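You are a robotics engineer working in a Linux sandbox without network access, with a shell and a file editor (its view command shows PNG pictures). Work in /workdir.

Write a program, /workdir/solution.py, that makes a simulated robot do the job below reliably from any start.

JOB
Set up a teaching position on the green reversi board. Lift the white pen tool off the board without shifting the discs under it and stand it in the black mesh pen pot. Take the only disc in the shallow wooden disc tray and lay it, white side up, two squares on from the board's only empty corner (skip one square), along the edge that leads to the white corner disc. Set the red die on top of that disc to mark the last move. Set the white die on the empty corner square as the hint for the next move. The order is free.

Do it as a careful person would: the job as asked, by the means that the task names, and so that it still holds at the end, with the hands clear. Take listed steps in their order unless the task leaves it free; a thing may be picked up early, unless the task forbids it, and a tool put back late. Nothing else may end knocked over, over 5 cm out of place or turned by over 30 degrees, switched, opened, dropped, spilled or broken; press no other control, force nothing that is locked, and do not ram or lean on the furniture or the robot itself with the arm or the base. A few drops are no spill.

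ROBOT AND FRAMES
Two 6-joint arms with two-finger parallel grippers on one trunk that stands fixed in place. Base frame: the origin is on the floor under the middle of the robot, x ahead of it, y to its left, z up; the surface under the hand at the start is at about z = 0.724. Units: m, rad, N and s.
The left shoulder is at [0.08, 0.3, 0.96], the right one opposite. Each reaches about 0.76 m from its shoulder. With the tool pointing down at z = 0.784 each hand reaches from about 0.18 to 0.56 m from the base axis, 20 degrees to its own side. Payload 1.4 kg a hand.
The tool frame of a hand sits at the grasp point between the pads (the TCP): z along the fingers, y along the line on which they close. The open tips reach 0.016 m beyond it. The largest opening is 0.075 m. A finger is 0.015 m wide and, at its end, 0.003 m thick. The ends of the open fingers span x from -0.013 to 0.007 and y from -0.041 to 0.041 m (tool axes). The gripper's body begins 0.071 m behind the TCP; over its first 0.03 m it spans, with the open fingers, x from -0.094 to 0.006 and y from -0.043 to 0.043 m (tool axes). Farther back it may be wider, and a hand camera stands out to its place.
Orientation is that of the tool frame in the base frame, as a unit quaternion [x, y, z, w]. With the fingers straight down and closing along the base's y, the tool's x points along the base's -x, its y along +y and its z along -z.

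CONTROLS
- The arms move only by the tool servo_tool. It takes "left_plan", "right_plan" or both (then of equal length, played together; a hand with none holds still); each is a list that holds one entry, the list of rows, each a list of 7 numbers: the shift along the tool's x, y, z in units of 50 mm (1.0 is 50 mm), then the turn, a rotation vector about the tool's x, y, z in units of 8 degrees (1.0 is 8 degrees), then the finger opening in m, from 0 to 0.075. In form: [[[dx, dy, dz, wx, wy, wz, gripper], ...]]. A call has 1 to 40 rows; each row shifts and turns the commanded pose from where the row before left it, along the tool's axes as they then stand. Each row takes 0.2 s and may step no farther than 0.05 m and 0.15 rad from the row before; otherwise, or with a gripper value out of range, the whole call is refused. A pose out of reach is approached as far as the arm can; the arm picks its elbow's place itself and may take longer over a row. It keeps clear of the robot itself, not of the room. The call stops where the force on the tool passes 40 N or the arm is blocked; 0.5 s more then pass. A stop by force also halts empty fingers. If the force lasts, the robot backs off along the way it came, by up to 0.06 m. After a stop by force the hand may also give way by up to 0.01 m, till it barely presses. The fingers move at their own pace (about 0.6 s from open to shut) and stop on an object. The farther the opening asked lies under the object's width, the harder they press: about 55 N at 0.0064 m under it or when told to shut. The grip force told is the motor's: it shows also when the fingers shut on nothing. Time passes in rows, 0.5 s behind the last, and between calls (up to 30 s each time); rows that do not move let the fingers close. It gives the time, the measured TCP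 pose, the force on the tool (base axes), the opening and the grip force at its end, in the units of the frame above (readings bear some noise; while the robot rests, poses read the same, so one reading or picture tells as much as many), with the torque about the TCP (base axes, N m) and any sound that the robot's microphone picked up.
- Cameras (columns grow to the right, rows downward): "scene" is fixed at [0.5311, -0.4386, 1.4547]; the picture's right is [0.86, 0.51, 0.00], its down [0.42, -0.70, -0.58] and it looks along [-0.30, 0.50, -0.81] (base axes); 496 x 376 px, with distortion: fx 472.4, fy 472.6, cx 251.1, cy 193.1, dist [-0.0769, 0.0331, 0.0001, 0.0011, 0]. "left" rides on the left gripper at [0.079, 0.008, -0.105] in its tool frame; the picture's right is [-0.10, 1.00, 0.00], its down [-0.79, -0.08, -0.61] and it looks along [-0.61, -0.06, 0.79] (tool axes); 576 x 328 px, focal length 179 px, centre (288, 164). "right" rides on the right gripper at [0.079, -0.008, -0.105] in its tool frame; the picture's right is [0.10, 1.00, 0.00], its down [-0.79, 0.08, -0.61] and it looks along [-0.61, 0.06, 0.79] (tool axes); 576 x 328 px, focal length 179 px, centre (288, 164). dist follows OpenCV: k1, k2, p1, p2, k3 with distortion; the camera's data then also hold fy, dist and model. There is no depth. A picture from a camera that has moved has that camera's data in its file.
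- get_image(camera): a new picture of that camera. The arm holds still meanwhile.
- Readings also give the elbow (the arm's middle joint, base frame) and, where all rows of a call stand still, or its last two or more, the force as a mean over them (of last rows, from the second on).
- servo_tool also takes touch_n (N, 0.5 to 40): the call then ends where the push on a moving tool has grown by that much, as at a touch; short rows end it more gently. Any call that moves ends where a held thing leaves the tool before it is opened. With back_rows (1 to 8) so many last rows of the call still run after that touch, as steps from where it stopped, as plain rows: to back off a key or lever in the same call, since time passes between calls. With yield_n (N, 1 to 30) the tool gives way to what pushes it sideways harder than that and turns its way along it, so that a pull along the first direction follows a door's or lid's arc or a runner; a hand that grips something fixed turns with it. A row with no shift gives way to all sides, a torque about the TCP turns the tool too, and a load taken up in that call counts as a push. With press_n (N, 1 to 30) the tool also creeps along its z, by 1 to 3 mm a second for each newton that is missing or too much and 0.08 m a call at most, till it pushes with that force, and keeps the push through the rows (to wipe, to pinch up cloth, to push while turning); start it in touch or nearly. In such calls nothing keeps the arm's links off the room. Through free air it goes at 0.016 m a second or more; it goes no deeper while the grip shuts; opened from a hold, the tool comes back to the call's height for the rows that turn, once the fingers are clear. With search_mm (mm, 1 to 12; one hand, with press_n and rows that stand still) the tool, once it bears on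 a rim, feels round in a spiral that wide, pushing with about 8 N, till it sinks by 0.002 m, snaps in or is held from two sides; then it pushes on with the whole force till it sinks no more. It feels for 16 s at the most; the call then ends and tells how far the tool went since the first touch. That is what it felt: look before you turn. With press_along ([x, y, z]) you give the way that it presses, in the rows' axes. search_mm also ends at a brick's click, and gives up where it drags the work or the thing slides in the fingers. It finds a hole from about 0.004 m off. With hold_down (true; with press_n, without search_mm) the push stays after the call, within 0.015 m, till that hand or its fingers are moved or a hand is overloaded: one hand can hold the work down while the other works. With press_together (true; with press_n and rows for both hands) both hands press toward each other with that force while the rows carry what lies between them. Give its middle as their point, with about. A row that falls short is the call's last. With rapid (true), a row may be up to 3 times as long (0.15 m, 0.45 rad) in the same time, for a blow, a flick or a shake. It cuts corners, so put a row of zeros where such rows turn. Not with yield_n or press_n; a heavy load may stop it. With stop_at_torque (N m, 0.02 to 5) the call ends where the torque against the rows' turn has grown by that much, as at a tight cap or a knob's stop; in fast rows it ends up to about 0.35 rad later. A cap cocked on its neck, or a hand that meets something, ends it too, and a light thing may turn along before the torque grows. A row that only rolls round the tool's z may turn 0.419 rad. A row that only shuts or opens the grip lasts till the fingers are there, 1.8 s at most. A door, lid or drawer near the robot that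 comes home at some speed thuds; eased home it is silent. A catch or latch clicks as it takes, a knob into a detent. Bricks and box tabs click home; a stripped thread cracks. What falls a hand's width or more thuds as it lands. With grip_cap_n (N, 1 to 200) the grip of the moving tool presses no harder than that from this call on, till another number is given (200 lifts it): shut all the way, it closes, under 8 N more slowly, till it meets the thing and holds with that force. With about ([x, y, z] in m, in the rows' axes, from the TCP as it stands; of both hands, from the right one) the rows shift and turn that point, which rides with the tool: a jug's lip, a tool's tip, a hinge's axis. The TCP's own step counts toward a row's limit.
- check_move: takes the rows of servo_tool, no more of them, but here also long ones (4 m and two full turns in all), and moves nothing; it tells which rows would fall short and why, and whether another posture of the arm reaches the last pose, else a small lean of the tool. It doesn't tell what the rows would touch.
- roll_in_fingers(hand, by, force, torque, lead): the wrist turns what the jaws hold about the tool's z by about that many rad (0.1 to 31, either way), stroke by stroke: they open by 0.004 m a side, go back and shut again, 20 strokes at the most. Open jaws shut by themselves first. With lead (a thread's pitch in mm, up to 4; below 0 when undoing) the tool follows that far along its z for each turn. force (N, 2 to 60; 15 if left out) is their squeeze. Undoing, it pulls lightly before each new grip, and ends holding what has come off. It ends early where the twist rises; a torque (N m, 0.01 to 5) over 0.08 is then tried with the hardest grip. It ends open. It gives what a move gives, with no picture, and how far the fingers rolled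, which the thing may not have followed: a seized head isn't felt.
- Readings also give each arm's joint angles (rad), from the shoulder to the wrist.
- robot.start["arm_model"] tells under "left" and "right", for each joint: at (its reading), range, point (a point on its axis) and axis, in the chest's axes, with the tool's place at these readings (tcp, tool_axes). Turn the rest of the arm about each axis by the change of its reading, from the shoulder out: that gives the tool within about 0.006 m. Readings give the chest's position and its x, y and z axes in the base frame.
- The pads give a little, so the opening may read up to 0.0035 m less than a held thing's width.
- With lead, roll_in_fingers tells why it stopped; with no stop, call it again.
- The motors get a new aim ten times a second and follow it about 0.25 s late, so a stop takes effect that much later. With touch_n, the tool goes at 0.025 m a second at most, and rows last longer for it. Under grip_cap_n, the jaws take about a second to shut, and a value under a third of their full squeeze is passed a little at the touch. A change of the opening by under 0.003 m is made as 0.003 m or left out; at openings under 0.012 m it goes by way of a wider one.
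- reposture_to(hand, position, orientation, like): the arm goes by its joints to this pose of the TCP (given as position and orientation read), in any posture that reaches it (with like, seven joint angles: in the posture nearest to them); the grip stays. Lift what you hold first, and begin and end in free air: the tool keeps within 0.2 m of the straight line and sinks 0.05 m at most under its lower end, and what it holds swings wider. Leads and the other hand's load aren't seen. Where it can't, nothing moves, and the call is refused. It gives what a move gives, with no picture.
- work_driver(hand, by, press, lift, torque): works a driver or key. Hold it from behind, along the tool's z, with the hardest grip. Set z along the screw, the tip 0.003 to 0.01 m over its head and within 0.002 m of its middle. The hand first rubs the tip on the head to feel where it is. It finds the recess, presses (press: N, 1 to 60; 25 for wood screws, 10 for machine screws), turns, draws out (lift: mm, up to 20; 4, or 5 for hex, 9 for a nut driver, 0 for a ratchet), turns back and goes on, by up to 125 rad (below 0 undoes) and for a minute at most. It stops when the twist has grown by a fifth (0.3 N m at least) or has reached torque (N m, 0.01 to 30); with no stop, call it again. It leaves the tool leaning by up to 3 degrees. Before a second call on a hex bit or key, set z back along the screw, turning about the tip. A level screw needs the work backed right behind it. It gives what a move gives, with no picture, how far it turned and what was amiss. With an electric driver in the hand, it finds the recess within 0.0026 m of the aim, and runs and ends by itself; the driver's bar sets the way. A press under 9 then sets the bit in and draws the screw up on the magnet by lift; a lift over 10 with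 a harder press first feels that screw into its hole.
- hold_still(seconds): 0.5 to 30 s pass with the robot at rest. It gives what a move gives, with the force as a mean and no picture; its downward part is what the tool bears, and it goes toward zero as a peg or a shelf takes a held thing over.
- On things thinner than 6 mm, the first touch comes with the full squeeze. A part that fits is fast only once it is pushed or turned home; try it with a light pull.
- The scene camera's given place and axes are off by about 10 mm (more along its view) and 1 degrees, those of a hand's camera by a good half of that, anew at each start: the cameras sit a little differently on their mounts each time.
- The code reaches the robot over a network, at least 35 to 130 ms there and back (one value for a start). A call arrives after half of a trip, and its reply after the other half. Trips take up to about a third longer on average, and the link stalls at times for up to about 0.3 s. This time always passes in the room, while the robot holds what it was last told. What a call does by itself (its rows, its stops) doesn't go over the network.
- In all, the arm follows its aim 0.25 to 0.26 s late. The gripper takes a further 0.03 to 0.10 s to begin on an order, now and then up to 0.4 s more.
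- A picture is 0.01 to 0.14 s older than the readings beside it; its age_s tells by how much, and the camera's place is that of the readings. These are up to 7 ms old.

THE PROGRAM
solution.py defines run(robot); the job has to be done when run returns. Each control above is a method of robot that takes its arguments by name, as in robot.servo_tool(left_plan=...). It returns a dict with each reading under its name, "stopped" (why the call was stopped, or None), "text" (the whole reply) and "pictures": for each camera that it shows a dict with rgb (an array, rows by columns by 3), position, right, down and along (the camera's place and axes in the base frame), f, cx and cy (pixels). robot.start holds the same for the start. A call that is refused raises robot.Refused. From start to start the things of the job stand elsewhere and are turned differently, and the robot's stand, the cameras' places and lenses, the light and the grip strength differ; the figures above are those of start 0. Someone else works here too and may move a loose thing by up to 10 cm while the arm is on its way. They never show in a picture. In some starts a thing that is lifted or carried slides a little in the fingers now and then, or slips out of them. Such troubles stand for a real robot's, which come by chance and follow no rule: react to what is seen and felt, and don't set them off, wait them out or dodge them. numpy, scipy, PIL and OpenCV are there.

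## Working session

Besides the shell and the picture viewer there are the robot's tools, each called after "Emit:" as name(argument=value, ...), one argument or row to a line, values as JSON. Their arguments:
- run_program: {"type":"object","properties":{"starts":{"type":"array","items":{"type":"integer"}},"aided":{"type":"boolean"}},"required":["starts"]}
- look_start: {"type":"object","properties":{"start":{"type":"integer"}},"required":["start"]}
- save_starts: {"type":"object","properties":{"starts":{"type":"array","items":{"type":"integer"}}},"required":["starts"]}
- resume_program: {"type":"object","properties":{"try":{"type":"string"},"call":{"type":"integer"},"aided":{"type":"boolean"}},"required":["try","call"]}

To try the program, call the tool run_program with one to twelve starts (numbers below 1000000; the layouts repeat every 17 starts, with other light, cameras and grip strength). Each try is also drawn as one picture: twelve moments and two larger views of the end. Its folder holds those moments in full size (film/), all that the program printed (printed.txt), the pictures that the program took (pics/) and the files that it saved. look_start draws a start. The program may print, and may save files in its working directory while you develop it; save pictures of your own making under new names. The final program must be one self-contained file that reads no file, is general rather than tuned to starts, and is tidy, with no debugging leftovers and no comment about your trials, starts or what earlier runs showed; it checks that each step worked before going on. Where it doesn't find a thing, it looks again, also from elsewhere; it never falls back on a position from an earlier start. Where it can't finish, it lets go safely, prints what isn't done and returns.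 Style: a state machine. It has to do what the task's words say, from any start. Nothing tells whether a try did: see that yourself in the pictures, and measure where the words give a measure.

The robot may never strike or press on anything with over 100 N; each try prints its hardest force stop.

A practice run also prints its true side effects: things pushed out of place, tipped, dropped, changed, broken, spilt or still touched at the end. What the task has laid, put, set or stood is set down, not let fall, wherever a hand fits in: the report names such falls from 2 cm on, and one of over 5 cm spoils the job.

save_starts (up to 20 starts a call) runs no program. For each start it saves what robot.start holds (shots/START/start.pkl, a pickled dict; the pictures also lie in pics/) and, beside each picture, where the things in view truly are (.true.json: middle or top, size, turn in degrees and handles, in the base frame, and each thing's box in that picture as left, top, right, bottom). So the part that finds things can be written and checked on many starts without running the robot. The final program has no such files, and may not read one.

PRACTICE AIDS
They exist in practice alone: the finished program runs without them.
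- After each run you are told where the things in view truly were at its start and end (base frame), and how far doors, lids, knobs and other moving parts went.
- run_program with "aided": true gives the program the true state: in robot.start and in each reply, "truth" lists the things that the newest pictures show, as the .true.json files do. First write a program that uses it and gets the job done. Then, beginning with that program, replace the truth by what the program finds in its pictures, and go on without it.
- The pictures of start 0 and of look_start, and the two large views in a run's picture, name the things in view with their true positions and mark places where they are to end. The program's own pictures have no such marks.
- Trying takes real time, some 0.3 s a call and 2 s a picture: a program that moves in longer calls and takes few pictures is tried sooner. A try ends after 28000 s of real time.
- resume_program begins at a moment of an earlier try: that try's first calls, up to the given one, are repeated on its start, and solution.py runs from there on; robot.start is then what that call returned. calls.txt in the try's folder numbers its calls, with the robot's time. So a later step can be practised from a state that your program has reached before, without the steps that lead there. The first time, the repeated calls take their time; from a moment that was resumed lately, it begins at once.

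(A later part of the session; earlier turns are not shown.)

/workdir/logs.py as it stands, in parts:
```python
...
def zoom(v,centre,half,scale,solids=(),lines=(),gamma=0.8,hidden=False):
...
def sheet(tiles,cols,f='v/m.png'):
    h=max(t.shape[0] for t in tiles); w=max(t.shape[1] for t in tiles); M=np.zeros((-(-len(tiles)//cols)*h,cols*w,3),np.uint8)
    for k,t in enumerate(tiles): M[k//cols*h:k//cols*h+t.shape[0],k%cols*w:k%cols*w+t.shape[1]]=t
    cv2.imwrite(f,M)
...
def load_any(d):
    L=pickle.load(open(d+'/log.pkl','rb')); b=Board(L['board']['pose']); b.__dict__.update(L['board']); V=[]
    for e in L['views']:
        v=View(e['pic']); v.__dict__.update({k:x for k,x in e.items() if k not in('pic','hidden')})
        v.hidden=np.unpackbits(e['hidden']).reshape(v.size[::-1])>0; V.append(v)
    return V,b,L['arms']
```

Emit:
run_program(
  starts=[1052,1053,1054,1055],
  aided=true,
)

```text
start 1052: the program ran to its end; ended at 869 s after 446 calls; force stops 0; side effects: none; picture: runs/028_start1052/film.png
truly, at the start (base frame, m): pen tool middle [0.419, -0.161, 0.76], turned -90.0 degrees; pen pot top [0.48, 0.34, 0.728], turned -90.0 degrees; reversi disc middle [0.39, 0.2, 0.733], turned -90.0 degrees; board square a six top [0.457, 0.007, 0.748], turned -90.0 degrees; dice middle [0.533, 0.113, 0.732], turned 38.0 degrees; dice middle [0.502, 0.247, 0.732], turned 142.0 degrees; board square a eight top [0.373, 0.007, 0.748], turned -90.0 degrees; reversi disc middle [0.372, -0.079, 0.751], turned 78.0 degrees; reversi disc middle [0.371, -0.118, 0.751], turned -171.0 degrees; reversi disc middle [0.415, -0.033, 0.751], turned 179.0 degrees; reversi disc middle [0.413, -0.077, 0.751], turned -70.0 degrees; reversi disc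 middle [0.414, -0.12, 0.751], turned 41.0 degrees; reversi disc middle [0.374, -0.16, 0.751], turned -60.0 degrees; reversi disc middle [0.457, -0.076, 0.751], turned 142.0 degrees; reversi disc middle [0.415, -0.159, 0.751], turned 115.0 degrees; reversi disc middle [0.461, -0.118, 0.751], turned -144.0 degrees
truly, at the end (base frame, m): pen tool middle [0.591, 0.078, 0.73], turned 8.0 degrees; pen pot top [0.48, 0.34, 0.728], turned -90.0 degrees; reversi disc middle [0.455, 0.008, 0.751], turned -147.0 degrees; board square a six top [0.457, 0.007, 0.748], turned -90.0 degrees; dice middle [0.454, 0.006, 0.762], turned 53.0 degrees; dice middle [0.371, 0.007, 0.756], turned 106.0 degrees; board square a eight top [0.373, 0.007, 0.748], turned -90.0 degrees; reversi disc middle [0.375, -0.289, 0.751], turned 88.0 degrees; reversi disc middle [0.374, -0.244, 0.751], turned 51.0 degrees; reversi disc middle [0.416, -0.29, 0.751], turned -77.0 degrees; pencil middle [0.497, 0.34, 0.801], turned -90.0 degrees; reversi disc middle [0.415, -0.247, 0.751], turned 14.0 degrees; reversi disc middle [0.371, -0.203, 0.751], turned -23.0 degrees; pen pot middle [0.48, 0.34, 0.773], turned -90.0 degrees; reversi disc middle [0.46, -0.287, 0.751], turned -114.0 degrees; reversi disc middle [0.417, -0.201, 0.751], turned -134.0 degrees
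Trouble: the board isn't in view.
Trouble: injected before set_down.
Trouble: injected before set_down.
Trouble: injected before set_down.
Trouble: injected before set_down.
Trouble: injected before set_down.
Trouble: injected before set_down.
Trouble: stopped in row 8 (right hand): the held thing left the tool; the commanded pose is now the measured one.
Trouble: injected before taking.
Trouble: injected before taking.
Trouble: injected before taking.
Trouble: injected in the mouth.
Trouble: injected in the mouth.
Trouble: injected in the mouth.
Trouble: the pen is out of reach.
Trouble: the pen is out of reach.
Trouble: the pen is out of reach.
Trouble: the pen is out of reach.
Not done: pen.

discs 30 largest shift 1.0 mm

start 1053: the program ran to its end; ended at 933 s after 479 calls; force stops 0; side effects: none; picture: runs/028_start1053/film.png
truly, at the start (base frame, m): pen tool middle [0.419, -0.261, 0.76], turned -90.0 degrees; pen pot top [0.48, 0.24, 0.728], turned -90.0 degrees; reversi disc middle [0.39, 0.1, 0.733], turned -90.0 degrees; board square a six top [0.457, -0.093, 0.748], turned -90.0 degrees; dice middle [0.554, 0.083, 0.732], turned -1.0 degrees; dice middle [0.513, -0.014, 0.732], turned 160.0 degrees; board square a eight top [0.373, -0.093, 0.748], turned -90.0 degrees; reversi disc middle [0.372, -0.179, 0.751], turned 78.0 degrees; reversi disc middle [0.415, -0.133, 0.751], turned 179.0 degrees; reversi disc middle [0.371, -0.218, 0.751], turned -171.0 degrees; reversi disc middle [0.413, -0.177, 0.751], turned -70.0 degrees; disc tray middle [0.39, 0.1, 0.733], turned -90.0 degrees; reversi disc middle [0.414, -0.22, 0.751], turned 41.0 degrees; pencil middle [0.497, 0.24, 0.801], turned -90.0 degrees; reversi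 disc middle [0.374, -0.26, 0.751], turned -60.0 degrees; reversi disc middle [0.457, -0.176, 0.751], turned 142.0 degrees
truly, at the end (base frame, m): pen tool middle [0.57, 0.017, 0.73], turned 31.0 degrees; pen pot top [0.48, 0.24, 0.728], turned -90.0 degrees; reversi disc middle [0.457, -0.091, 0.751], turned -66.0 degrees; board square a six top [0.457, -0.093, 0.748], turned -90.0 degrees; dice middle [0.46, -0.09, 0.762], turned -44.0 degrees; dice middle [0.371, -0.093, 0.756], turned 67.0 degrees; board square a eight top [0.373, -0.093, 0.748], turned -90.0 degrees; reversi disc middle [0.375, -0.389, 0.751], turned 88.0 degrees; reversi disc middle [0.373, -0.344, 0.751], turned 51.0 degrees; reversi disc middle [0.371, -0.303, 0.751], turned -23.0 degrees; reversi disc middle [0.374, -0.26, 0.751], turned -60.0 degrees; reversi disc middle [0.416, -0.39, 0.751], turned -77.0 degrees; reversi disc middle [0.415, -0.347, 0.751], turned 14.0 degrees; reversi disc middle [0.417, -0.301, 0.751], turned -134.0 degrees; reversi disc middle [0.371, -0.218, 0.751], turned -171.0 degrees; reversi disc middle [0.415, -0.259, 0.751], turned 115.0 degrees
Trouble: the board isn't in view.
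Trouble: the disc isn't where it was.
Trouble: injected before taking.
Trouble: injected before taking.
Trouble: injected before taking.
Trouble: injected in the mouth.
Trouble: injected in the mouth.
Trouble: injected in the mouth.
Trouble: injected before set_down.
Trouble: injected before set_down.
Trouble: injected before set_down.
Trouble: injected before set_down.
Trouble: injected before set_down.
Trouble: injected before set_down.
Trouble: the pen is out of reach.
Trouble: the pen is out of reach.
Trouble: the pen is out of reach.
Trouble: the pen is out of reach.
Trouble: the pen is out of reach.
Not done: pen.

discs 29 largest shift 1.0 mm

start 1054: the program ran to its end; ended at 877 s after 466 calls; force stops 0; side effects: none; picture: runs/028_start1054/film.png
truly, at the start (base frame, m): pen tool middle [0.369, -0.161, 0.76], turned -90.0 degrees; pen pot top [0.43, 0.34, 0.728], turned -90.0 degrees; reversi disc middle [0.34, 0.2, 0.733], turned -90.0 degrees; board square a six top [0.407, 0.007, 0.748], turned -90.0 degrees; dice middle [0.487, 0.119, 0.732], turned -64.0 degrees; dice middle [0.426, 0.247, 0.732], turned -36.0 degrees; board square a eight top [0.323, 0.007, 0.748], turned -90.0 degrees; reversi disc middle [0.325, -0.289, 0.751], turned 88.0 degrees; reversi disc middle [0.366, -0.29, 0.751], turned -77.0 degrees; reversi disc middle [0.41, -0.287, 0.751], turned -114.0 degrees; disc tray middle [0.34, 0.2, 0.733], turned -90.0 degrees; reversi disc middle [0.323, -0.244, 0.751], turned 51.0 degrees; reversi disc middle [0.365, -0.247, 0.751], turned 14.0 degrees; reversi disc middle [0.45, -0.288, 0.751], turned -151.0 degrees; reversi disc middle [0.407, -0.245, 0.751], turned -97.0 degrees; pencil middle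 [0.447, 0.34, 0.801], turned -90.0 degrees
truly, at the end (base frame, m): pen tool middle [0.528, 0.127, 0.73], turned 58.0 degrees; pen pot top [0.43, 0.34, 0.728], turned -90.0 degrees; reversi disc middle [0.407, 0.008, 0.751], turned -169.0 degrees; board square a six top [0.407, 0.007, 0.748], turned -90.0 degrees; dice middle [0.406, 0.008, 0.762], turned -36.0 degrees; dice middle [0.323, 0.007, 0.756], turned 167.0 degrees; board square a eight top [0.323, 0.007, 0.748], turned -90.0 degrees; reversi disc middle [0.325, -0.289, 0.751], turned 88.0 degrees; reversi disc middle [0.366, -0.29, 0.751], turned -77.0 degrees; pencil middle [0.447, 0.34, 0.801], turned -90.0 degrees; reversi disc middle [0.323, -0.244, 0.751], turned 51.0 degrees; pen pot middle [0.43, 0.34, 0.773], turned -90.0 degrees; reversi disc middle [0.41, -0.287, 0.751], turned -114.0 degrees; reversi disc middle [0.365, -0.247, 0.751], turned 14.0 degrees; reversi disc middle [0.407, -0.245, 0.751], turned -97.0 degrees; reversi disc middle [0.45, -0.288, 0.751], turned -151.0 degrees
Trouble: the board isn't in view.
Trouble: injected before set_down.
Trouble: injected before set_down.
Trouble: injected before set_down.
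Trouble: injected before set_down.
Trouble: injected before set_down.
Trouble: injected before set_down.
Trouble: injected before taking.
Trouble: injected before taking.
Trouble: injected before taking.
Trouble: stopped in row 7 (right hand): the held thing left the tool; the commanded pose is now the measured one.
Trouble: stopped in row 5 (right hand): the held thing left the tool; the commanded pose is now the measured one.
Trouble: injected in the mouth.
Trouble: injected in the mouth.
Trouble: injected in the mouth.
Trouble: the pen is out of reach.
Trouble: the pen is out of reach.
Trouble: the pen is out of reach.
Not done: pen.

discs 34 largest shift 14.1 mm

start 1055: the program ran to its end; ended at 868 s after 461 calls; force stops 0; side effects: none; picture: runs/028_start1055/film.png
truly, at the start (base frame, m): pen tool middle [0.419, -0.211, 0.76], turned -90.0 degrees; pen pot top [0.48, 0.29, 0.728], turned -90.0 degrees; reversi disc middle [0.39, 0.15, 0.733], turned -90.0 degrees; board square a six top [0.457, -0.043, 0.748], turned -90.0 degrees; dice middle [0.541, 0.059, 0.732], turned -10.0 degrees; dice middle [0.558, 0.12, 0.732], turned -113.0 degrees; board square a eight top [0.373, -0.043, 0.748], turned -90.0 degrees; reversi disc middle [0.372, -0.129, 0.751], turned 78.0 degrees; reversi disc middle [0.371, -0.168, 0.751], turned -171.0 degrees; reversi disc middle [0.415, -0.083, 0.751], turned 179.0 degrees; reversi disc middle [0.413, -0.127, 0.751], turned -70.0 degrees; reversi disc middle [0.414, -0.17, 0.751], turned 41.0 degrees; reversi disc middle [0.374, -0.21, 0.751], turned -60.0 degrees; reversi disc middle [0.457, -0.126, 0.751], turned 142.0 degrees; reversi disc middle [0.415, -0.209, 0.751], turned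 115.0 degrees; reversi disc middle [0.461, -0.168, 0.751], turned -144.0 degrees
truly, at the end (base frame, m): pen tool middle [0.607, 0.119, 0.73], turned -39.0 degrees; pen pot top [0.48, 0.29, 0.728], turned -90.0 degrees; reversi disc middle [0.457, -0.042, 0.751], turned -17.0 degrees; board square a six top [0.457, -0.043, 0.748], turned -90.0 degrees; dice middle [0.457, -0.042, 0.762], turned -38.0 degrees; dice middle [0.374, -0.042, 0.756], turned -155.0 degrees; board square a eight top [0.373, -0.043, 0.748], turned -90.0 degrees; reversi disc middle [0.375, -0.339, 0.751], turned 88.0 degrees; reversi disc middle [0.373, -0.294, 0.751], turned 51.0 degrees; reversi disc middle [0.416, -0.34, 0.751], turned -77.0 degrees; reversi disc middle [0.415, -0.297, 0.751], turned 14.0 degrees; reversi disc middle [0.371, -0.253, 0.751], turned -23.0 degrees; reversi disc middle [0.46, -0.337, 0.751], turned -114.0 degrees; reversi disc middle [0.417, -0.251, 0.751], turned -134.0 degrees; reversi disc middle [0.457, -0.295, 0.751], turned -97.0 degrees; reversi disc middle [0.374, -0.21, 0.751], turned -60.0 degrees
Trouble: the board isn't in view.
Trouble: injected before set_down.
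Trouble: injected before set_down.
Trouble: injected before set_down.
Trouble: injected before set_down.
Trouble: injected before set_down.
Trouble: injected before set_down.
Trouble: the red die isn't where it was.
Trouble: injected before taking.
Trouble: injected before taking.
Trouble: injected before taking.
Trouble: injected in the mouth.
Trouble: injected in the mouth.
Trouble: injected in the mouth.
Trouble: the pen is out of reach.
Trouble: the pen is out of reach.
Trouble: the pen is out of reach.
Trouble: the pen is out of reach.
Trouble: the pen is out of reach.
Not done: pen.

discs 30 largest shift 0.0 mm
```

```bash
cd /workdir && awk '/== approach pen/{p=1} p' runs/028_start1054/trace.txt | cut -c1-190 | grep -v "look scene" | head -230
```

```text
== approach pen cpu 29 call 252
   [253] t459 left 12 rows to [262.3 385.7 978.8] err [-1.1  1.3 -2.9] F [-2.  -0.5 -1.6] open 28.5
   [254] t463 right 14 rows to [ 355.4 -158.8  809.8] err [ 0.1  1.1 -2.7] F [-3.3 -1.6  1.4] open 75.0
   [256] look right fit True true in tool [-9.9 -3.9 53.6] tilt 0
   [256] fit pen q 0.96 moved [-1.8 -0.8 -0. ]
   [257] t468 right 2 rows to [ 356.3 -156.5  798.1] err [ 2.5 -1.1  1.8] F [-0.4  0.2  2.5] open 27.8
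   [258] look right fit True true in tool [-9.  -1.3 41.6] tilt 0
   [258] fit pen q 0.95 moved [0. 0. 0.]
== pick pen cpu 29 call 258
   [259] t470 right 2 rows to [ 352.9 -157.4  781.3] err [-0.9 -1.8 -1.9] F [-1.7 -0.9  2.2] open 27.8
   [260] t471 right 1 rows to [ 352.1 -156.2  775.5] err [-1.8 -0.7 -0.5] F [-1.5 -1.4  0.7] open 27.8
   [261] t472 right 1 rows to [ 357.2 -154.4  773.8] err [3.1 1.7 1.3] F [-0.7 -0.6  2.2] open 27.8
   [262] t473 right 1 rows to [ 352.8 -155.4  772. ] err [-1.  -0.2 -0.2] F [ 0.  -0.8  2. ] open 27.8
   [265] t478 right 6 rows to [ 354.9 -154.1  812.5] err [1.8 0.6 0.6] F [-1.4  0.4 -1.5] open 12.0
== hand_over pen cpu 29 call 265
   [266] t484 right 22 rows to [341.6  49.1 850.5] err [-0.3 -0.4 -1.5] F [-0.8  0.1 -1.8] open 12.0
   [267] t485 right 1 rows to [341.2  51.  853.4] err [1.2 1.  1.5] F [ 0.6  0.2 -0.9] open 12.0
   [268] t487 right 1 rows to [338.7  49.9 851.9] err [-1.2 -0.2 -0.1] F [1.3 0.3 0.1] open 12.0
   [270] t491 left 11 rows to [355.7 106.9 971.1] err [-0.2 -0.1 -0.6] F [1.1 0.6 0.9] open 42.5
   [271] t493 left 3 rows to [351.8  97.3 949.3] err [-0.2 -0.   1.1] F [0.1 1.2 1.6] open 42.5
   [272] t494 left 3 rows to [350.2  91.9 929.5] err [0.5 0.6 0.4] F [0.8 0.7 1.2] open 42.5
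   [273] t496 left 2 rows to [347.7  87.4 919.3] err [-0.7 -0.7 -0.4] F [ 1.8 -0.1  2.7] open 42.5
   [274] t497 left 1 rows to [347.9  86.4 914.9] err [-0.1 -0.4 -0. ] F [0.6 0.3 3.2] open 42.5
Trouble: injected before taking.
== recover pen cpu 30 call 274
   [275] t499 left 5 rows to [346.5  86.2 963.5] err [-0.9  0.3 -0.8] F [-0.6 -0.3 -2.3] open 42.5
   [276] t502 left 12 rows to [264.  383.  981.4] err [ 0.8 -1.4 -0.7] F [-3.7 -1.8 -2.1] open 42.5
   [277] t508 right 26 rows to [ 263.  -382.8 1023.5] err [-0.8  1.   1.6] F [ 0.9  0.1 -1.1] open 12.0
   [278] t511 left 7 rows to [390.  320.2 962.3] err [-0.6  1.5  0. ] F [-4.4  1.2 -0.8] open 42.5
   [279] look left fit True true in tool [-12.   -3.8  14.7] tilt 16 held [-12.6   0.   14.2]
   [280] t514 left 9 rows to [446.6 158.5 963.9] err [ 0.  -0.7  2.1] F [-5.5  0.9 -1.6] open 42.5
   [281] look left fit True true in tool [-11.8  -3.7  14.8] tilt 16 held [-12.6   0.   14.2]
   [282] t517 left 10 rows to [291.7 106.8 962. ] err [1.2 0.5 0.4] F [ 3.7 -2.2  1.2] open 42.5
   [283] look left fit True true in tool [-11.8  -3.7  14.9] tilt 16 held [-12.6   0.   14.2]
   [283] recognise 3 tray e[0.5 0.5 0. ] pot e[ 3.6 -0.8  0. ] bottle [567.  226.4 722. ] red die e[ 0.4 -0.7  0.3] pen ? disc e[0.3 0.  0. ] white die e[ 0.1 -0.6  0. ] end 0.00 off [1.1, 1
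== hand_over pen cpu 31 call 283
   [284] t522 left 12 rows to [260.7 384.3 978.2] err [-2.6 -0.  -3.7] F [-2.4 -1.1 -1.4] open 42.5
   [285] t528 right 26 rows to [344.   45.7 848.8] err [ 1.3 -2.3 -3.6] F [-0.5 -1.6 -0.3] open 12.0
   [286] t529 right 1 rows to [340.8  50.5 852.9] err [1.4 0.5 1.3] F [ 2.4  0.5 -1.8] open 12.0
   [288] t534 left 11 rows to [359.2 108.9 972.8] err [0.3 0.4 0. ] F [-0.2  0.7 -0.2] open 42.5
   [289] t535 left 3 rows to [356.   97.  951.1] err [ 1.7 -0.7  1.8] F [0.3 1.2 1.5] open 42.5
   [290] t537 left 3 rows to [351.6  92.3 930.3] err [-0.2  0.5  0. ] F [0.1 0.2 1.3] open 42.5
   [291] t538 left 2 rows to [350.7  88.  921.1] err [ 0.1 -0.6  0.2] F [-0.2  0.4  0.5] open 42.5
   [292] t539 left 1 rows to [350.  87. 916.] err [-0.1  0.  -0.1] F [0.4 1.5 1.8] open 42.5
Trouble: injected before taking.
== recover pen cpu 32 call 292
   [293] t541 left 5 rows to [350.2  87.1 965.5] err [ 0.3  0.1 -0. ] F [ 0.7 -0.9 -2.4] open 42.5
   [294] t545 left 12 rows to [263.1 383.6 980.6] err [-0.1 -0.9 -1.4] F [-1.7 -1.1 -2.4] open 42.5
   [295] t551 right 26 rows to [ 262.7 -381.8 1021.5] err [-1.   2.3 -0.3] F [-0.1  1.4 -2.2] open 12.0
   [296] t553 left 7 rows to [388.8 319.2 963.1] err [-1.8  0.6  0.7] F [-3.   0.8 -1.4] open 42.5
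   [297] look left fit True true in tool [-11.5  -3.6  16.7] tilt 10 held [-12.6   0.   14.2]
   [298] t556 left 9 rows to [447.1 158.9 963.1] err [ 0.5 -0.4  0.9] F [-5.4  2.7 -2.1] open 42.5
   [299] look left fit True true in tool [-11.8  -3.5  15.8] tilt 10 held [-12.6   0.   14.2]
   [300] t560 left 10 rows to [291.6 106.  962.3] err [1.1 0.  0.8] F [ 3.7 -2.5  1.3] open 42.5
   [301] look left fit True true in tool [-10.7  -3.5  16.2] tilt 10 held [-12.6   0.   14.2]
   [301] recognise 3 tray e[0.6 0.8 0. ] pot e[ 3.1 -1.4  0. ] bottle [567.  226.4 722. ] red die e[ 0.4 -1.2  0.3] pen ? disc e[ 0.3 -0.   0. ] white die e[ 0.2 -0.7 -0. ] end 0.00 off [1.0
== hand_over pen cpu 33 call 301
   [302] t564 left 12 rows to [263.4 384.7 979.7] err [ 0.   0.6 -2.3] F [-2.9  0.3 -1.9] open 42.5
   [303] t571 right 26 rows to [341.6  45.1 849.3] err [-1.  -3.1 -3.1] F [-1.5 -1.4 -1. ] open 12.0
   [304] t572 right 1 rows to [341.4  51.1 855.1] err [1.7 1.3 3.3] F [-0.9 -1.3  1.3] open 12.0
   [305] t573 right 1 rows to [340.2  50.8 852. ] err [ 0.4  0.6 -0.2] F [-0.2 -1.   1.7] open 12.0
   [307] t577 left 11 rows to [356.1 109.5 970.4] err [-2.2  0.4 -1.3] F [-1.8  0.5 -0.5] open 42.5
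   [308] t579 left 3 rows to [355.1  97.4 949.9] err [ 1.6 -0.8  1.6] F [0.  0.4 1.7] open 42.5
   [309] t580 left 3 rows to [351.   92.1 929.6] err [-0.3 -0.2  0.4] F [0.6 1.6 2.1] open 42.5
   [310] t582 left 2 rows to [350.   89.4 919.4] err [ 0.   0.5 -0.4] F [0.7 0.5 1.7] open 42.5
   [311] t583 left 1 rows to [349.4  86.8 915.3] err [ 0.1 -0.5  0.2] F [-0.2  1.3  2.5] open 42.5
Trouble: injected before taking.
== recover pen cpu 34 call 311
   [312] t585 left 5 rows to [349.3  86.4 964.4] err [ 0.4  0.2 -0.4] F [-0.3  1.  -2.2] open 42.5
== put_back pen cpu 34 call 312
   [313] t588 left 12 rows to [262.1 384.  980.9] err [-1.  -0.9 -1. ] F [-1.7 -1.6 -1.4] open 42.5
   [314] t594 right 21 rows to [ 351.5 -154.4  810.8] err [-1.8 -0.9 -1.3] F [ 1.1  0.8 -2.1] open 12.0
   [315] t595 right 2 rows to [ 355.4 -155.2  797.3] err [1.5 0.4 0.9] F [-0.2  0.7  1.4] open 12.0
   [316] t596 right 1 rows to [ 354.5 -156.4  788. ] err [ 0.5 -0.2 -0.5] F [-0.7  1.   1.7] open 12.0
   [317] t597 right 1 rows to [ 354.5 -156.4  779.7] err [ 0.3 -0.  -0.7] F [0.1 0.1 3.2] open 12.0
   [318] t599 right 1 rows to [ 355.  -155.3  779.2] err [0.9 1.1 3.7] F [-0.3  0.   3.5] open 12.0
   [319] t600 right 1 rows to [ 354.7 -155.5  772.4] err [ 0.8  0.5 -0. ] F [ 1.1 -0.6  2.7] open 12.0
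   [321] t603 right 5 rows to [ 351.4 -156.8  808.7] err [-2.9 -1.2 -2.8] F [-1.4 -0.9 -2.3] open 23.9
== survey pen cpu 34 call 321
   [322] t607 right 14 rows to [ 264.1 -383.5  984.5] err [0.5 0.6 2.5] F [ 0.4 -0.1 -1.9] open 23.9
   [323] t609 left 7 rows to [390.1 319.3 962.6] err [-0.6  0.7  0.3] F [-3.2  0.7 -1.6] open 42.5
   [324] look left fit True
   [325] t612 left 9 rows to [446.3 157.6 962.4] err [-0.2 -1.7  0.3] F [-1.4  1.3 -0.5] open 42.5
   [326] look left fit True
   [327] t615 left 9 rows to [290.4 105.7 962.8] err [ 0.2 -0.2  1.2] F [ 3.7 -1.6  1.1] open 42.5
   [328] look left fit True
   [328] recognise 3 tray e[0.8 0.5 0. ] pot e[ 3.  -1.3  0. ] bottle [567.4 226.3 722. ] red die e[ 0.4 -1.   0.3] pen e[-3.1  0.   0.3] disc e[0.2 0.1 0. ] white die e[ 0.2 -0.7  0. ] end 
== approach pen cpu 37 call 328
   [329] t620 left 12 rows to [262.5 385.3 979.7] err [-0.8  1.1 -2.2] F [-3.7 -1.  -2. ] open 42.5
   [330] t624 right 14 rows to [ 354.2 -161.3  809.3] err [-1.4 -2.1 -3.3] F [-4.  -1.4  0.1] open 23.9
   [332] look right fit True true in tool [-12.   -4.9  52.9] tilt 0
   [332] fit pen q 0.96 moved [-0.8 -0.9 -0.3]
   [333] t627 right 2 rows to [ 355.8 -157.   797.5] err [ 1.7 -0.1  1.2] F [ 0.3 -0.8  1.8] open 27.9
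   [334] look right fit True true in tool [-8.1 -2.7 40.6] tilt 0
   [334] fit pen q 0.95 moved [-0.1  0.   0.2]
== pick pen cpu 37 call 334
   [335] t628 right 2 rows to [ 354.1 -157.3  782.4] err [-0.  -0.9 -1. ] F [-0.1  0.2  1.9] open 27.9
   [336] t630 right 1 rows to [ 351.8 -157.   774.7] err [-2.2 -0.8 -1.3] F [-1.5 -2.3  1.4] open 27.9
   [337] t631 right 1 rows to [ 355.9 -155.4  773.7] err [1.8 1.1 1.3] F [-0.1  0.2  2. ] open 27.9
   [338] t632 right 1 rows to [ 353.8 -156.2  771.9] err [-0.  -0.4 -0.6] F [0.8 0.7 1.4] open 27.9
   [341] t637 right 6 rows to [ 354.4 -155.2  812.4] err [1.1 0.3 0.7] F [-0.3  0.1 -2.3] open 12.0
== hand_over pen cpu 37 call 341
   [342] text ['stopped in row 7 (right hand): the held thing left the tool; the commanded pose is now the measured one']
Trouble: stopped in row 7 (right hand): the held thing left the tool; the commanded pose is now the measured one.
== recover pen cpu 38 call 342
   [344] t644 right 5 rows to [351.8 -78.9 878. ] err [-1.3 -0.9 -3.2] F [ 0.   0.3 -2.7] open 32.1
== survey pen cpu 38 call 344
   [345] t648 right 15 rows to [ 262.9 -384.9  982.5] err [-0.5 -0.2  0.6] F [ 1.4 -0.7 -2.1] open 32.1
   [346] t650 left 7 rows to [389.1 318.7 962. ] err [-1.6 -0.4 -0.4] F [-4.   0.4 -2.4] open 42.5
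   [347] look left fit True
   [348] t653 left 9 rows to [446.3 160.  961.6] err [-0.1  0.9 -0.3] F [-3.4  1.4 -1.1] open 42.5
   [349] look left fit True
   [350] t656 left 9 rows to [292.  103.6 962. ] err [ 1.6 -2.3  0.5] F [ 3.1 -2.2  1. ] open 42.5
   [351] look left fit True
   [351] recognise 3 tray e[0.6 0.7 0. ] pot e[ 3.2 -1.4  0. ] bottle [567.6 226.2 722. ] red die e[ 0.6 -1.1  0.3] pen e[-1.8  1.4  7.3] disc e[ 0.4 -0.  -0. ] white die e[ 0.2 -0.7  0. ] e
== approach pen cpu 40 call 351
   [352] t661 left 12 rows to [261.3 386.6 980.9] err [-2.1  2.2 -0.8] F [-3.1 -1.4 -1.7] open 42.5
   [353] t665 right 14 rows to [ 368.5 -111.3  812.8] err [-1.9 -0.3  0.3] F [-2.5 -2.6  0.4] open 32.1
   [355] look right fit True true in tool [-9.6 -3.3 56.1] tilt 8
   [355] fit pen q 0.94 moved [ 2.9 -1.2 -2.3]
   [356] t668 right 2 rows to [ 368.5 -110.8  795.6] err [ 1.   0.2 -0.8] F [-2.4 -0.4  2.1] open 28.1
   [357] look right fit True true in tool [-10.2  -2.6  38.9] tilt 8
   [357] fit pen q 0.91 moved [1.8 0.2 0.3]
== pick pen cpu 40 call 357
   [358] t669 right 2 rows to [ 367.3 -111.2  784.7] err [ 1.1 -0.2  1.4] F [0.  0.5 1.6] open 28.1
   [359] t670 right 1 rows to [ 366.4 -113.2  776.3] err [-0.4 -0.6  0.1] F [-0.8  0.3  1.7] open 28.1
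   [360] t672 right 1 rows to [ 367.3 -113.3  771.9] err [ 0.1 -0.4 -0.3] F [-0.1  0.8  1.9] open 28.1
   [363] text ['stopped in row 5 (right hand): the held thing left the tool; the commanded pose is now the measured one']
Trouble: stopped in row 5 (right hand): the held thing left the tool; the commanded pose is now the measured one.
== recover pen cpu 40 call 363
   [365] t679 right 5 rows to [ 363.4 -115.3  843.4] err [-3.5 -2.  -5.8] F [-0.5 -0.6 -2.9] open 32.1
== survey pen cpu 40 call 365
   [366] t683 right 13 rows to [ 265.5 -384.1  984.1] err [2.2 1.3 2.1] F [-0.3 -0.5 -1.2] open 32.1
   [367] t685 left 7 rows to [390.9 320.4 961.6] err [ 0.   1.3 -0.5] F [-2.4  0.4 -0.8] open 42.5
   [368] look left fit True
   [369] t688 left 9 rows to [447.4 158.9 962.2] err [ 1.  -0.4 -0.1] F [-4.8  2.5 -2.2] open 42.5
   [370] look left fit True
   [371] t691 left 10 rows to [291.5 103.6 960.7] err [ 1.1 -2.3 -0.9] F [ 3.4 -1.9  1.7] open 42.5
   [372] look left fit True
   [372] recognise 3 tray e[-0.1  0.6  0. ] pot e[ 3.2 -1.   0. ] bottle [567.4 226.3 722. ] red die e[ 0.3 -0.9  0.3] pen e[-3.   2.1  7.3] disc e[ 0.4 -0.1  0. ] white die e[ 0.2 -0.7  0. 
== approach pen cpu 42 call 372
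   [373] t697 left 12 rows to [259.2 384.2 982.2] err [-4.1 -0.1  0.4] F [-2.6 -1.5 -0.8] open 42.5
   [374] t701 right 14 rows to [ 377.6 -115.6  810.1] err [-2.8 -1.6 -2.5] F [-2.7 -1.6  0.4] open 32.1
   [376] look right fit True true in tool [-9.5 -5.  56.7] tilt 17
   [376] fit pen q 0.96 moved [ 3.7  0.2 -0.9]
   [377] t703 right 2 rows to [ 379.4 -114.7  795.8] err [ 0.2  0.2 -0.6] F [-2.6 -1.9  2.6] open 28.1
   [378] look right fit True true in tool [-9.5 -3.3 42.5] tilt 17
   [378] fit pen q 0.94 moved [-0.3  0.  -0.2]
== pick pen cpu 43 call 378
   [379] t705 right 2 rows to [ 379.8 -114.8  783.8] err [ 1.2 -1.2  0.6] F [-0.4  0.   1.5] open 28.1
   [380] t706 right 1 rows to [ 380.4 -116.1  776.4] err [ 0.9 -0.3 -0. ] F [ 0.4 -0.2  1.3] open 28.1
   [381] t707 right 1 rows to [ 380.  -115.9  773.1] err [0.2 0.1 0.7] F [ 0.2 -0.2  0.9] open 28.1
   [384] t712 right 6 rows to [ 376.6 -114.9  811. ] err [-2.  -0.7 -0.4] F [-1.1  0.2 -2.3] open 12.0
== hand_over pen cpu 43 call 384
   [385] t719 right 23 rows to [341.7  48.4 850. ] err [ 0.2 -0.8 -2.2] F [ 0.9  0.6 -3.5] open 12.0
   [386] t720 right 1 rows to [340.1  51.5 855.2] err [0.3 1.6 3.2] F [ 0.2  1.3 -2.3] open 12.0
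   [387] t721 right 1 rows to [340.6  51.2 855. ] err [0.6 1.2 2.9] F [0.5 0.7 1.1] open 12.0
   [389] t726 left 11 rows to [359.4 112.9 970. ] err [ 0.9  2.4 -3.8] F [-2.2  0.9 -1. ] open 42.5
   [390] t727 left 3 rows to [355.4  98.2 953. ] err [ 1.8 -1.3  2.1] F [-0.3  0.3  1.8] open 42.5
   [391] t729 left 3 rows to [352.   94.6 931.6] err [ 0.4  1.  -0.1] F [0.2 0.6 1.4] open 42.5
   [392] t730 left 2 rows to [350.7  90.1 921.8] err [ 0.3 -0.3 -0.4] F [0.1 0.8 2.6] open 42.5
   [393] t731 left 1 rows to [349.9  90.  916.8] err [ 0.   1.2 -0.8] F [0.3 1.1 1.9] open 42.5
   [397] t738 right 4 rows to [320.4  -1.7 870.2] err [2.4 0.4 0.5] F [ 1.6  1.7 -2.1] open 41.9
== insert pen cpu 44 call 397
   [398] t745 right 27 rows to [ 261.1 -385.3  977.8] err [-1.7 -0.2 -3.7] F [ 0.1  0.2 -1.2] open 41.9
   [399] t748 left 11 rows to [413.2 345.1 978.3] err [-2.6 -0.4  3. ] F [-3.2 -1.3 -2.1] open 10.7
   [400] look left fit True true in tool [15.5  1.  55.2] tilt 90 held [16.9  0.  54.2]
   [400] fit pot q 0.91 moved [0.9 1.  0. ]
   [401] t750 left 3 rows to [418.3 348.2 959.1] err [-0.7  0.5  2.4] F [ 0.1 -1.2  1.8] open 10.7
   [402] t751 left 2 rows to [421.7 348.3 940.8] err [ 0.4  0.4 -0.5] F [-1.8 -0.2  0.9] open 10.7
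   [403] t752 left 2 rows to [423.6 347.7 926.3] err [-0.1 -0.3 -0.3] F [0.  0.4 1.8] open 10.7
Trouble: injected in the mouth.
== recover pen cpu 44 call 403
   [404] t756 left 11 rows to [ 263.2  381.8 1021.9] err [ 0.4 -3.6  0.2] F [-0.3 -1.1 -2.3] open 10.7
   [405] t759 right 14 rows to [284.    6.7 961.5] err [ 0.2 -1.3 -0.7] F [-3.  -3.2 -1.3] open 41.9
   [406] look right fit True true in tool [14.4  1.7 55.7] tilt 90 held [16.9  0.  54.2]
   [407] t762 right 8 rows to [ 363.8 -169.9  961.2] err [-0.7 -0.8 -0.9] F [-3.2 -1.  -2. ] open 41.9
   [408] look right fit True true in tool [14.6  1.6 55.8] tilt 90 held [16.9  0.  54.2]
   [409] t764 right 6 rows to [ 421.2 -300.2  962.6] err [-0.1 -0.6  0.5] F [-4.   0.1 -1.9] open 41.9
   [410] look right fit True true in tool [14.4  1.7 54.9] tilt 90 held [16.9  0.  54.2]
   [410] recognise 3 tray e[-1.5  1.8  0. ] pot e[-0.3 -2.2  0. ] bottle [564.8 222.  722. ] red die e[0.7 2.7 0.3] pen ? disc e[0.5 0.6 0. ] white die e[0.3 0.7 0. ] end 0.00 off [1.7, 2.2,
== insert pen cpu 45 call 410
   [411] t768 right 7 rows to [ 265.8 -385.5  984.2] err [2.4 0.1 2.2] F [ 3.1 -0.5  1.1] open 41.9
   [412] t771 left 8 rows to [409.7 351.6 972.3] err [-2.6  2.5 -3.7] F [-3.8  0.3 -1.2] open 10.7
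   [413] look left fit True true in tool [16.1  0.9 55.8] tilt 90 held [16.9  0.  54.2]
   [413] fit pot q 0.90 moved [2.2 2.3 0. ]
   [414] t772 left 2 rows to [418.3 347.8 958.8] err [2.6 1.3 2.4] F [0.5 0.7 1. ] open 10.7
   [415] t774 left 2 rows to [417.4 345.4 941.2] err [-0.5 -0.9 -0.1] F [0.3 0.5 1.4] open 10.7
   [416] t775 left 2 rows to [419.3 346.1 927.2] err [-1.  -0.   0.7] F [ 0.4 -0.6  0.4] open 10.7
Trouble: injected in the mouth.
== recover pen cpu 46 call 416
   [417] t778 left 11 rows to [ 264.1  382.1 1022.2] err [ 1.2 -2.9  0.4] F [ 0.2 -1.6 -2.7] open 10.7
   [418] t782 right 14 rows to [281.1   8.  959.9] err [-2.5 -0.2 -2.2] F [-3.3 -2.9 -1.5] open 41.9
   [419] look right fit True true in tool [15.4  0.7 56.8] tilt 90 held [16.9  0.  54.2]
   [420] t785 right 8 rows to [ 365.2 -168.6  961. ] err [ 0.7  0.5 -1. ] F [-1.   0.1 -1.3] open 41.9
   [421] look right fit True true in tool [15.3  0.7 55.9] tilt 90 held [16.9  0.  54.2]
   [422] t787 right 6 rows to [ 421.  -300.7  962.6] err [-0.3 -1.1  0.6] F [ 0.   1.1 -0.1] open 41.9
   [423] look right fit True true in tool [15.3  0.6 56. ] tilt 90 held [16.9  0.  54.2]
   [423] recognise 3 tray e[-1.7  1.5  0. ] pot e[-0.7 -1.8  0. ] bottle [564.4 220.8 722. ] red die e[0.9 3.  0.3] pen ? disc e[0.4 0.5 0. ] white die e[0.2 0.6 0. ] end 0.00 off [1.6, 2.6,
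== insert pen cpu 47 call 423
   [424] t791 right 7 rows to [ 264.  -385.2  983.4] err [0.6 0.5 1.3] F [ 3.3 -1.3  1. ] open 41.9
   [425] t793 left 7 rows to [409.4 351.1 972.5] err [-2.4  2.1 -3.5] F [-3.5  0.2 -2. ] open 10.7
   [426] look left fit True true in tool [16.   0.7 56.3] tilt 90 held [16.9  0.  54.2]
   [426] fit pot q 0.92 moved [2.7 1.6 0. ]
   [427] t795 left 2 rows to [417.  347.9 958.9] err [1.7 1.3 2.5] F [-0.1 -0.4  1.1] open 10.7
   [428] t796 left 2 rows to [417.9 347.2 941.5] err [0.4 0.1 0.2] F [0.9 0.9 1.2] open 10.7
   [429] t798 left 2 rows to [419.5 346.6 925.9] err [-0.4  0.  -0.6] F [0.3 0.5 2.2] open 10.7
Trouble: injected in the mouth.
== recover pen cpu 48 call 429
== put_back pen cpu 48 call 429
   [430] t806 left 28 rows to [477.5 125.9 828.4] err [2.  0.3 0.2] F [-1.7  0.1  3.5] open 10.7
   [432] t808 left 2 rows to [482.2 122.7 823. ] err [ 7.4 -1.8 10.8] F [-3.3  1.1  4.3] open 10.7
   [434] t812 left 5 rows to [477.9 123.6 852.5] err [ 0.5  0.5 -0.6] F [-0.4 -0.9 -3.1] open 23.7
== survey pen cpu 50 call 434
   [435] t818 left 26 rows to [261.  381.9 982.5] err [-1.7 -3.6  0.6] F [-3.5 -0.9 -1.1] open 23.7
   [436] t820 left 7 rows to [390.5 320.3 963. ] err [-0.3  2.1  0.6] F [-5.4  0.8 -2.7] open 23.7
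   [437] look left fit True
   [438] t823 left 9 rows to [448.6 159.4 960.2] err [ 2.1  0.1 -1.7] F [-3.1  1.6 -0.7] open 23.7
   [439] look left fit True
   [440] t826 left 10 rows to [291.5 103.1 961.6] err [ 1.2 -2.8  0. ] F [ 3.1 -1.7  1.9] open 23.7
   [441] look left fit True
   [441] recognise 3 tray e[0.2 0.7 0. ] pot e[ 2.5 -1.1  0. ] bottle [568.1 226.7 722. ] red die e[ 0.6 -0.9  0.3] pen e[-1.   2.2  0. ] disc e[ 0.2 -0.  -0. ] white die e[ 0.2 -0.7  0. ] e
== approach pen cpu 51 call 441
Trouble: the pen is out of reach.
== recover pen cpu 51 call 441
   [442] t830 left 5 rows to [ 290.4  104.3 1008. ] err [-1.   1.  -3.8] F [-3.3  2.6 -2.9] open 23.7
== survey pen cpu 51 call 442
   [443] t834 left 13 rows to [260.6 384.7 987.4] err [-2.4  0.   5.5] F [0.5 1.1 0.2] open 23.7
   [444] t836 left 7 rows to [390.3 319.5 961.1] err [-0.5  0.8 -1.1] F [-3.9  0.  -0.9] open 23.7
   [445] look left fit True
```

```bash
cd /workdir && cat logs.py; ls runs/028_start1054/pics | head -8; ls runs/028_start1054/pics | wc -l
```

```text
from core import *
import pickle,glob,sys,time
np.set_printoptions(precision=1,suppress=True,linewidth=220)
def load(d):
    L=pickle.load(open(d+'/log.pkl','rb')); b=Board(L['board']['pose']); b.__dict__.update(L['board']); V=[]
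    for e in L['views']:
        v=View(e['pic']); v.__dict__.update({k:x for k,x in e.items() if k not in('pic','hidden')})
        v.hidden=np.unpackbits(e['hidden']).reshape(v.size[::-1])>0; V.append(v)
    b.votes,b.lights=[np.zeros(64)],[[] for _ in range(64)]
    cal=[v for v in V if v.state=='calibrate'][:13]
    for v in cal[:1]+[v for v in cal[1:] if v.fitted][:8]:
        if v.camera=='scene': v.pose=[u for u in V if u.camera=='scene'][-1].pose
        b.note(v)
    b.__dict__.pop('light',None)
    return V,b,L['arms']
def zoom(v,centre,half,scale,solids=(),lines=(),gamma=0.8,hidden=False):
    c=np.round(v.project(centre)).astype(int); img=v.rgb[...,::-1]
    img=(255*(img/255)**gamma).astype(np.uint8)
    if hidden: img=img.copy(); img[v.hidden,0]=200
    M=np.float32([[scale,0,(half-c[0])*scale],[0,scale,(half-c[1])*scale]])
    out=cv2.warpAffine(img,M,(int(2*half*scale),)*2,flags=cv2.INTER_CUBIC)
    for s,col in solids:
        p=(v.project(s)-c+half)*scale; h=cv2.convexHull(np.round(p*8).astype(np.int32)); cv2.polylines(out,[h],True,col,1,cv2.LINE_AA,3)
    for s,col in lines:
        p=(v.project(s)-c+half)*scale; cv2.polylines(out,[np.round(p*8).astype(np.int32)],False,col,1,cv2.LINE_AA,3)
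    cv2.putText(out,'%d %s'%(v.call,v.camera),(3,14),0,0.5,(0,255,255),1); return out
def sheet(tiles,cols,f='v/m.png'):
    h=max(t.shape[0] for t in tiles); w=max(t.shape[1] for t in tiles); M=np.zeros((-(-len(tiles)//cols)*h,cols*w,3),np.uint8)
    for k,t in enumerate(tiles): M[k//cols*h:k//cols*h+t.shape[0],k%cols*w:k%cols*w+t.shape[1]]=t
    cv2.imwrite(f,M)
def paint(V,b):
    W={c:b.white_in([v for v in V if v.camera==c and v.state=='calibrate' and v.fitted]) for c in('left','right')}
    W['scene']=b.white_in([v for v in V if v.camera=='scene' and v.fitted][:1])
    T=b.table_beside([v for v in V if v.state=='calibrate' and v.fitted and v.camera!='scene'])
    for v in V:
        if v.camera in W: v.sort_colours(W[v.camera],T)
    return W
RUNS=['runs/009_start%d'%s for s in (1,3,7,10,14)]+sorted(glob.glob('runs/011_start*'))

def load_any(d):
    L=pickle.load(open(d+'/log.pkl','rb')); b=Board(L['board']['pose']); b.__dict__.update(L['board']); V=[]
    for e in L['views']:
        v=View(e['pic']); v.__dict__.update({k:x for k,x in e.items() if k not in('pic','hidden')})
        v.hidden=np.unpackbits(e['hidden']).reshape(v.size[::-1])>0; V.append(v)
    return V,b,L['arms']
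000_left.json
000_left.png
000_right.json
000_right.png
000_scene.json
000_scene.png
002_scene.json
002_scene.png
252
```

```bash
cd /workdir && cat > an73.py <<'E'
from logs import *
V,b,A=load_any('runs/028_start1054')
T=[]
for c in (332,334,355,357,376,378):
    v=[u for u in V if u.call==c][0]
    T.append(zoom(v,np.array([0.375,-0.12,0.755]),110,2))
for c in (328,351,372,406):
    v=[u for u in V if u.call==c][0]
    T.append(zoom(v,np.array([0.375,-0.12,0.755]),55,4))
sheet(T,4)
E
python3 an73.py
for d in runs/0*; do if [ -f $d/trace.txt ]; then n=$(awk '/^== /{s=$2" "$3} /^Trouble.*(left the tool|isn.t in the)/{print s}' $d/trace.txt | tr '\n' ';'); if [ -n "$n" ]; then echo "$d | $n | $(grep -h 'largest' $d/printed.txt)"; fi; fi; done; ls -d runs/0* | wc -l
```

```text
runs/011_start100 | pick pen; | 
runs/011_start115 | hand_over pen; | 
runs/012_start0 | hand_over pen; | 
runs/016_start127 | hand_over pen; | 
runs/023_start139 | pick pen; | 
runs/023_start145 | pick pen; | 
runs/024_start1001 | pick red; | discs 28 largest shift 0.0 mm
runs/026_start1027 | pick disc;pick pen;place disc; | discs 31 largest shift 0.0 mm
runs/027_start1051 | pick pen; | discs 28 largest shift 0.0 mm
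runs/028_start1052 | pick pen; | discs 30 largest shift 1.0 mm
runs/028_start1054 | hand_over pen;pick pen; | discs 34 largest shift 14.1 mm
127
```

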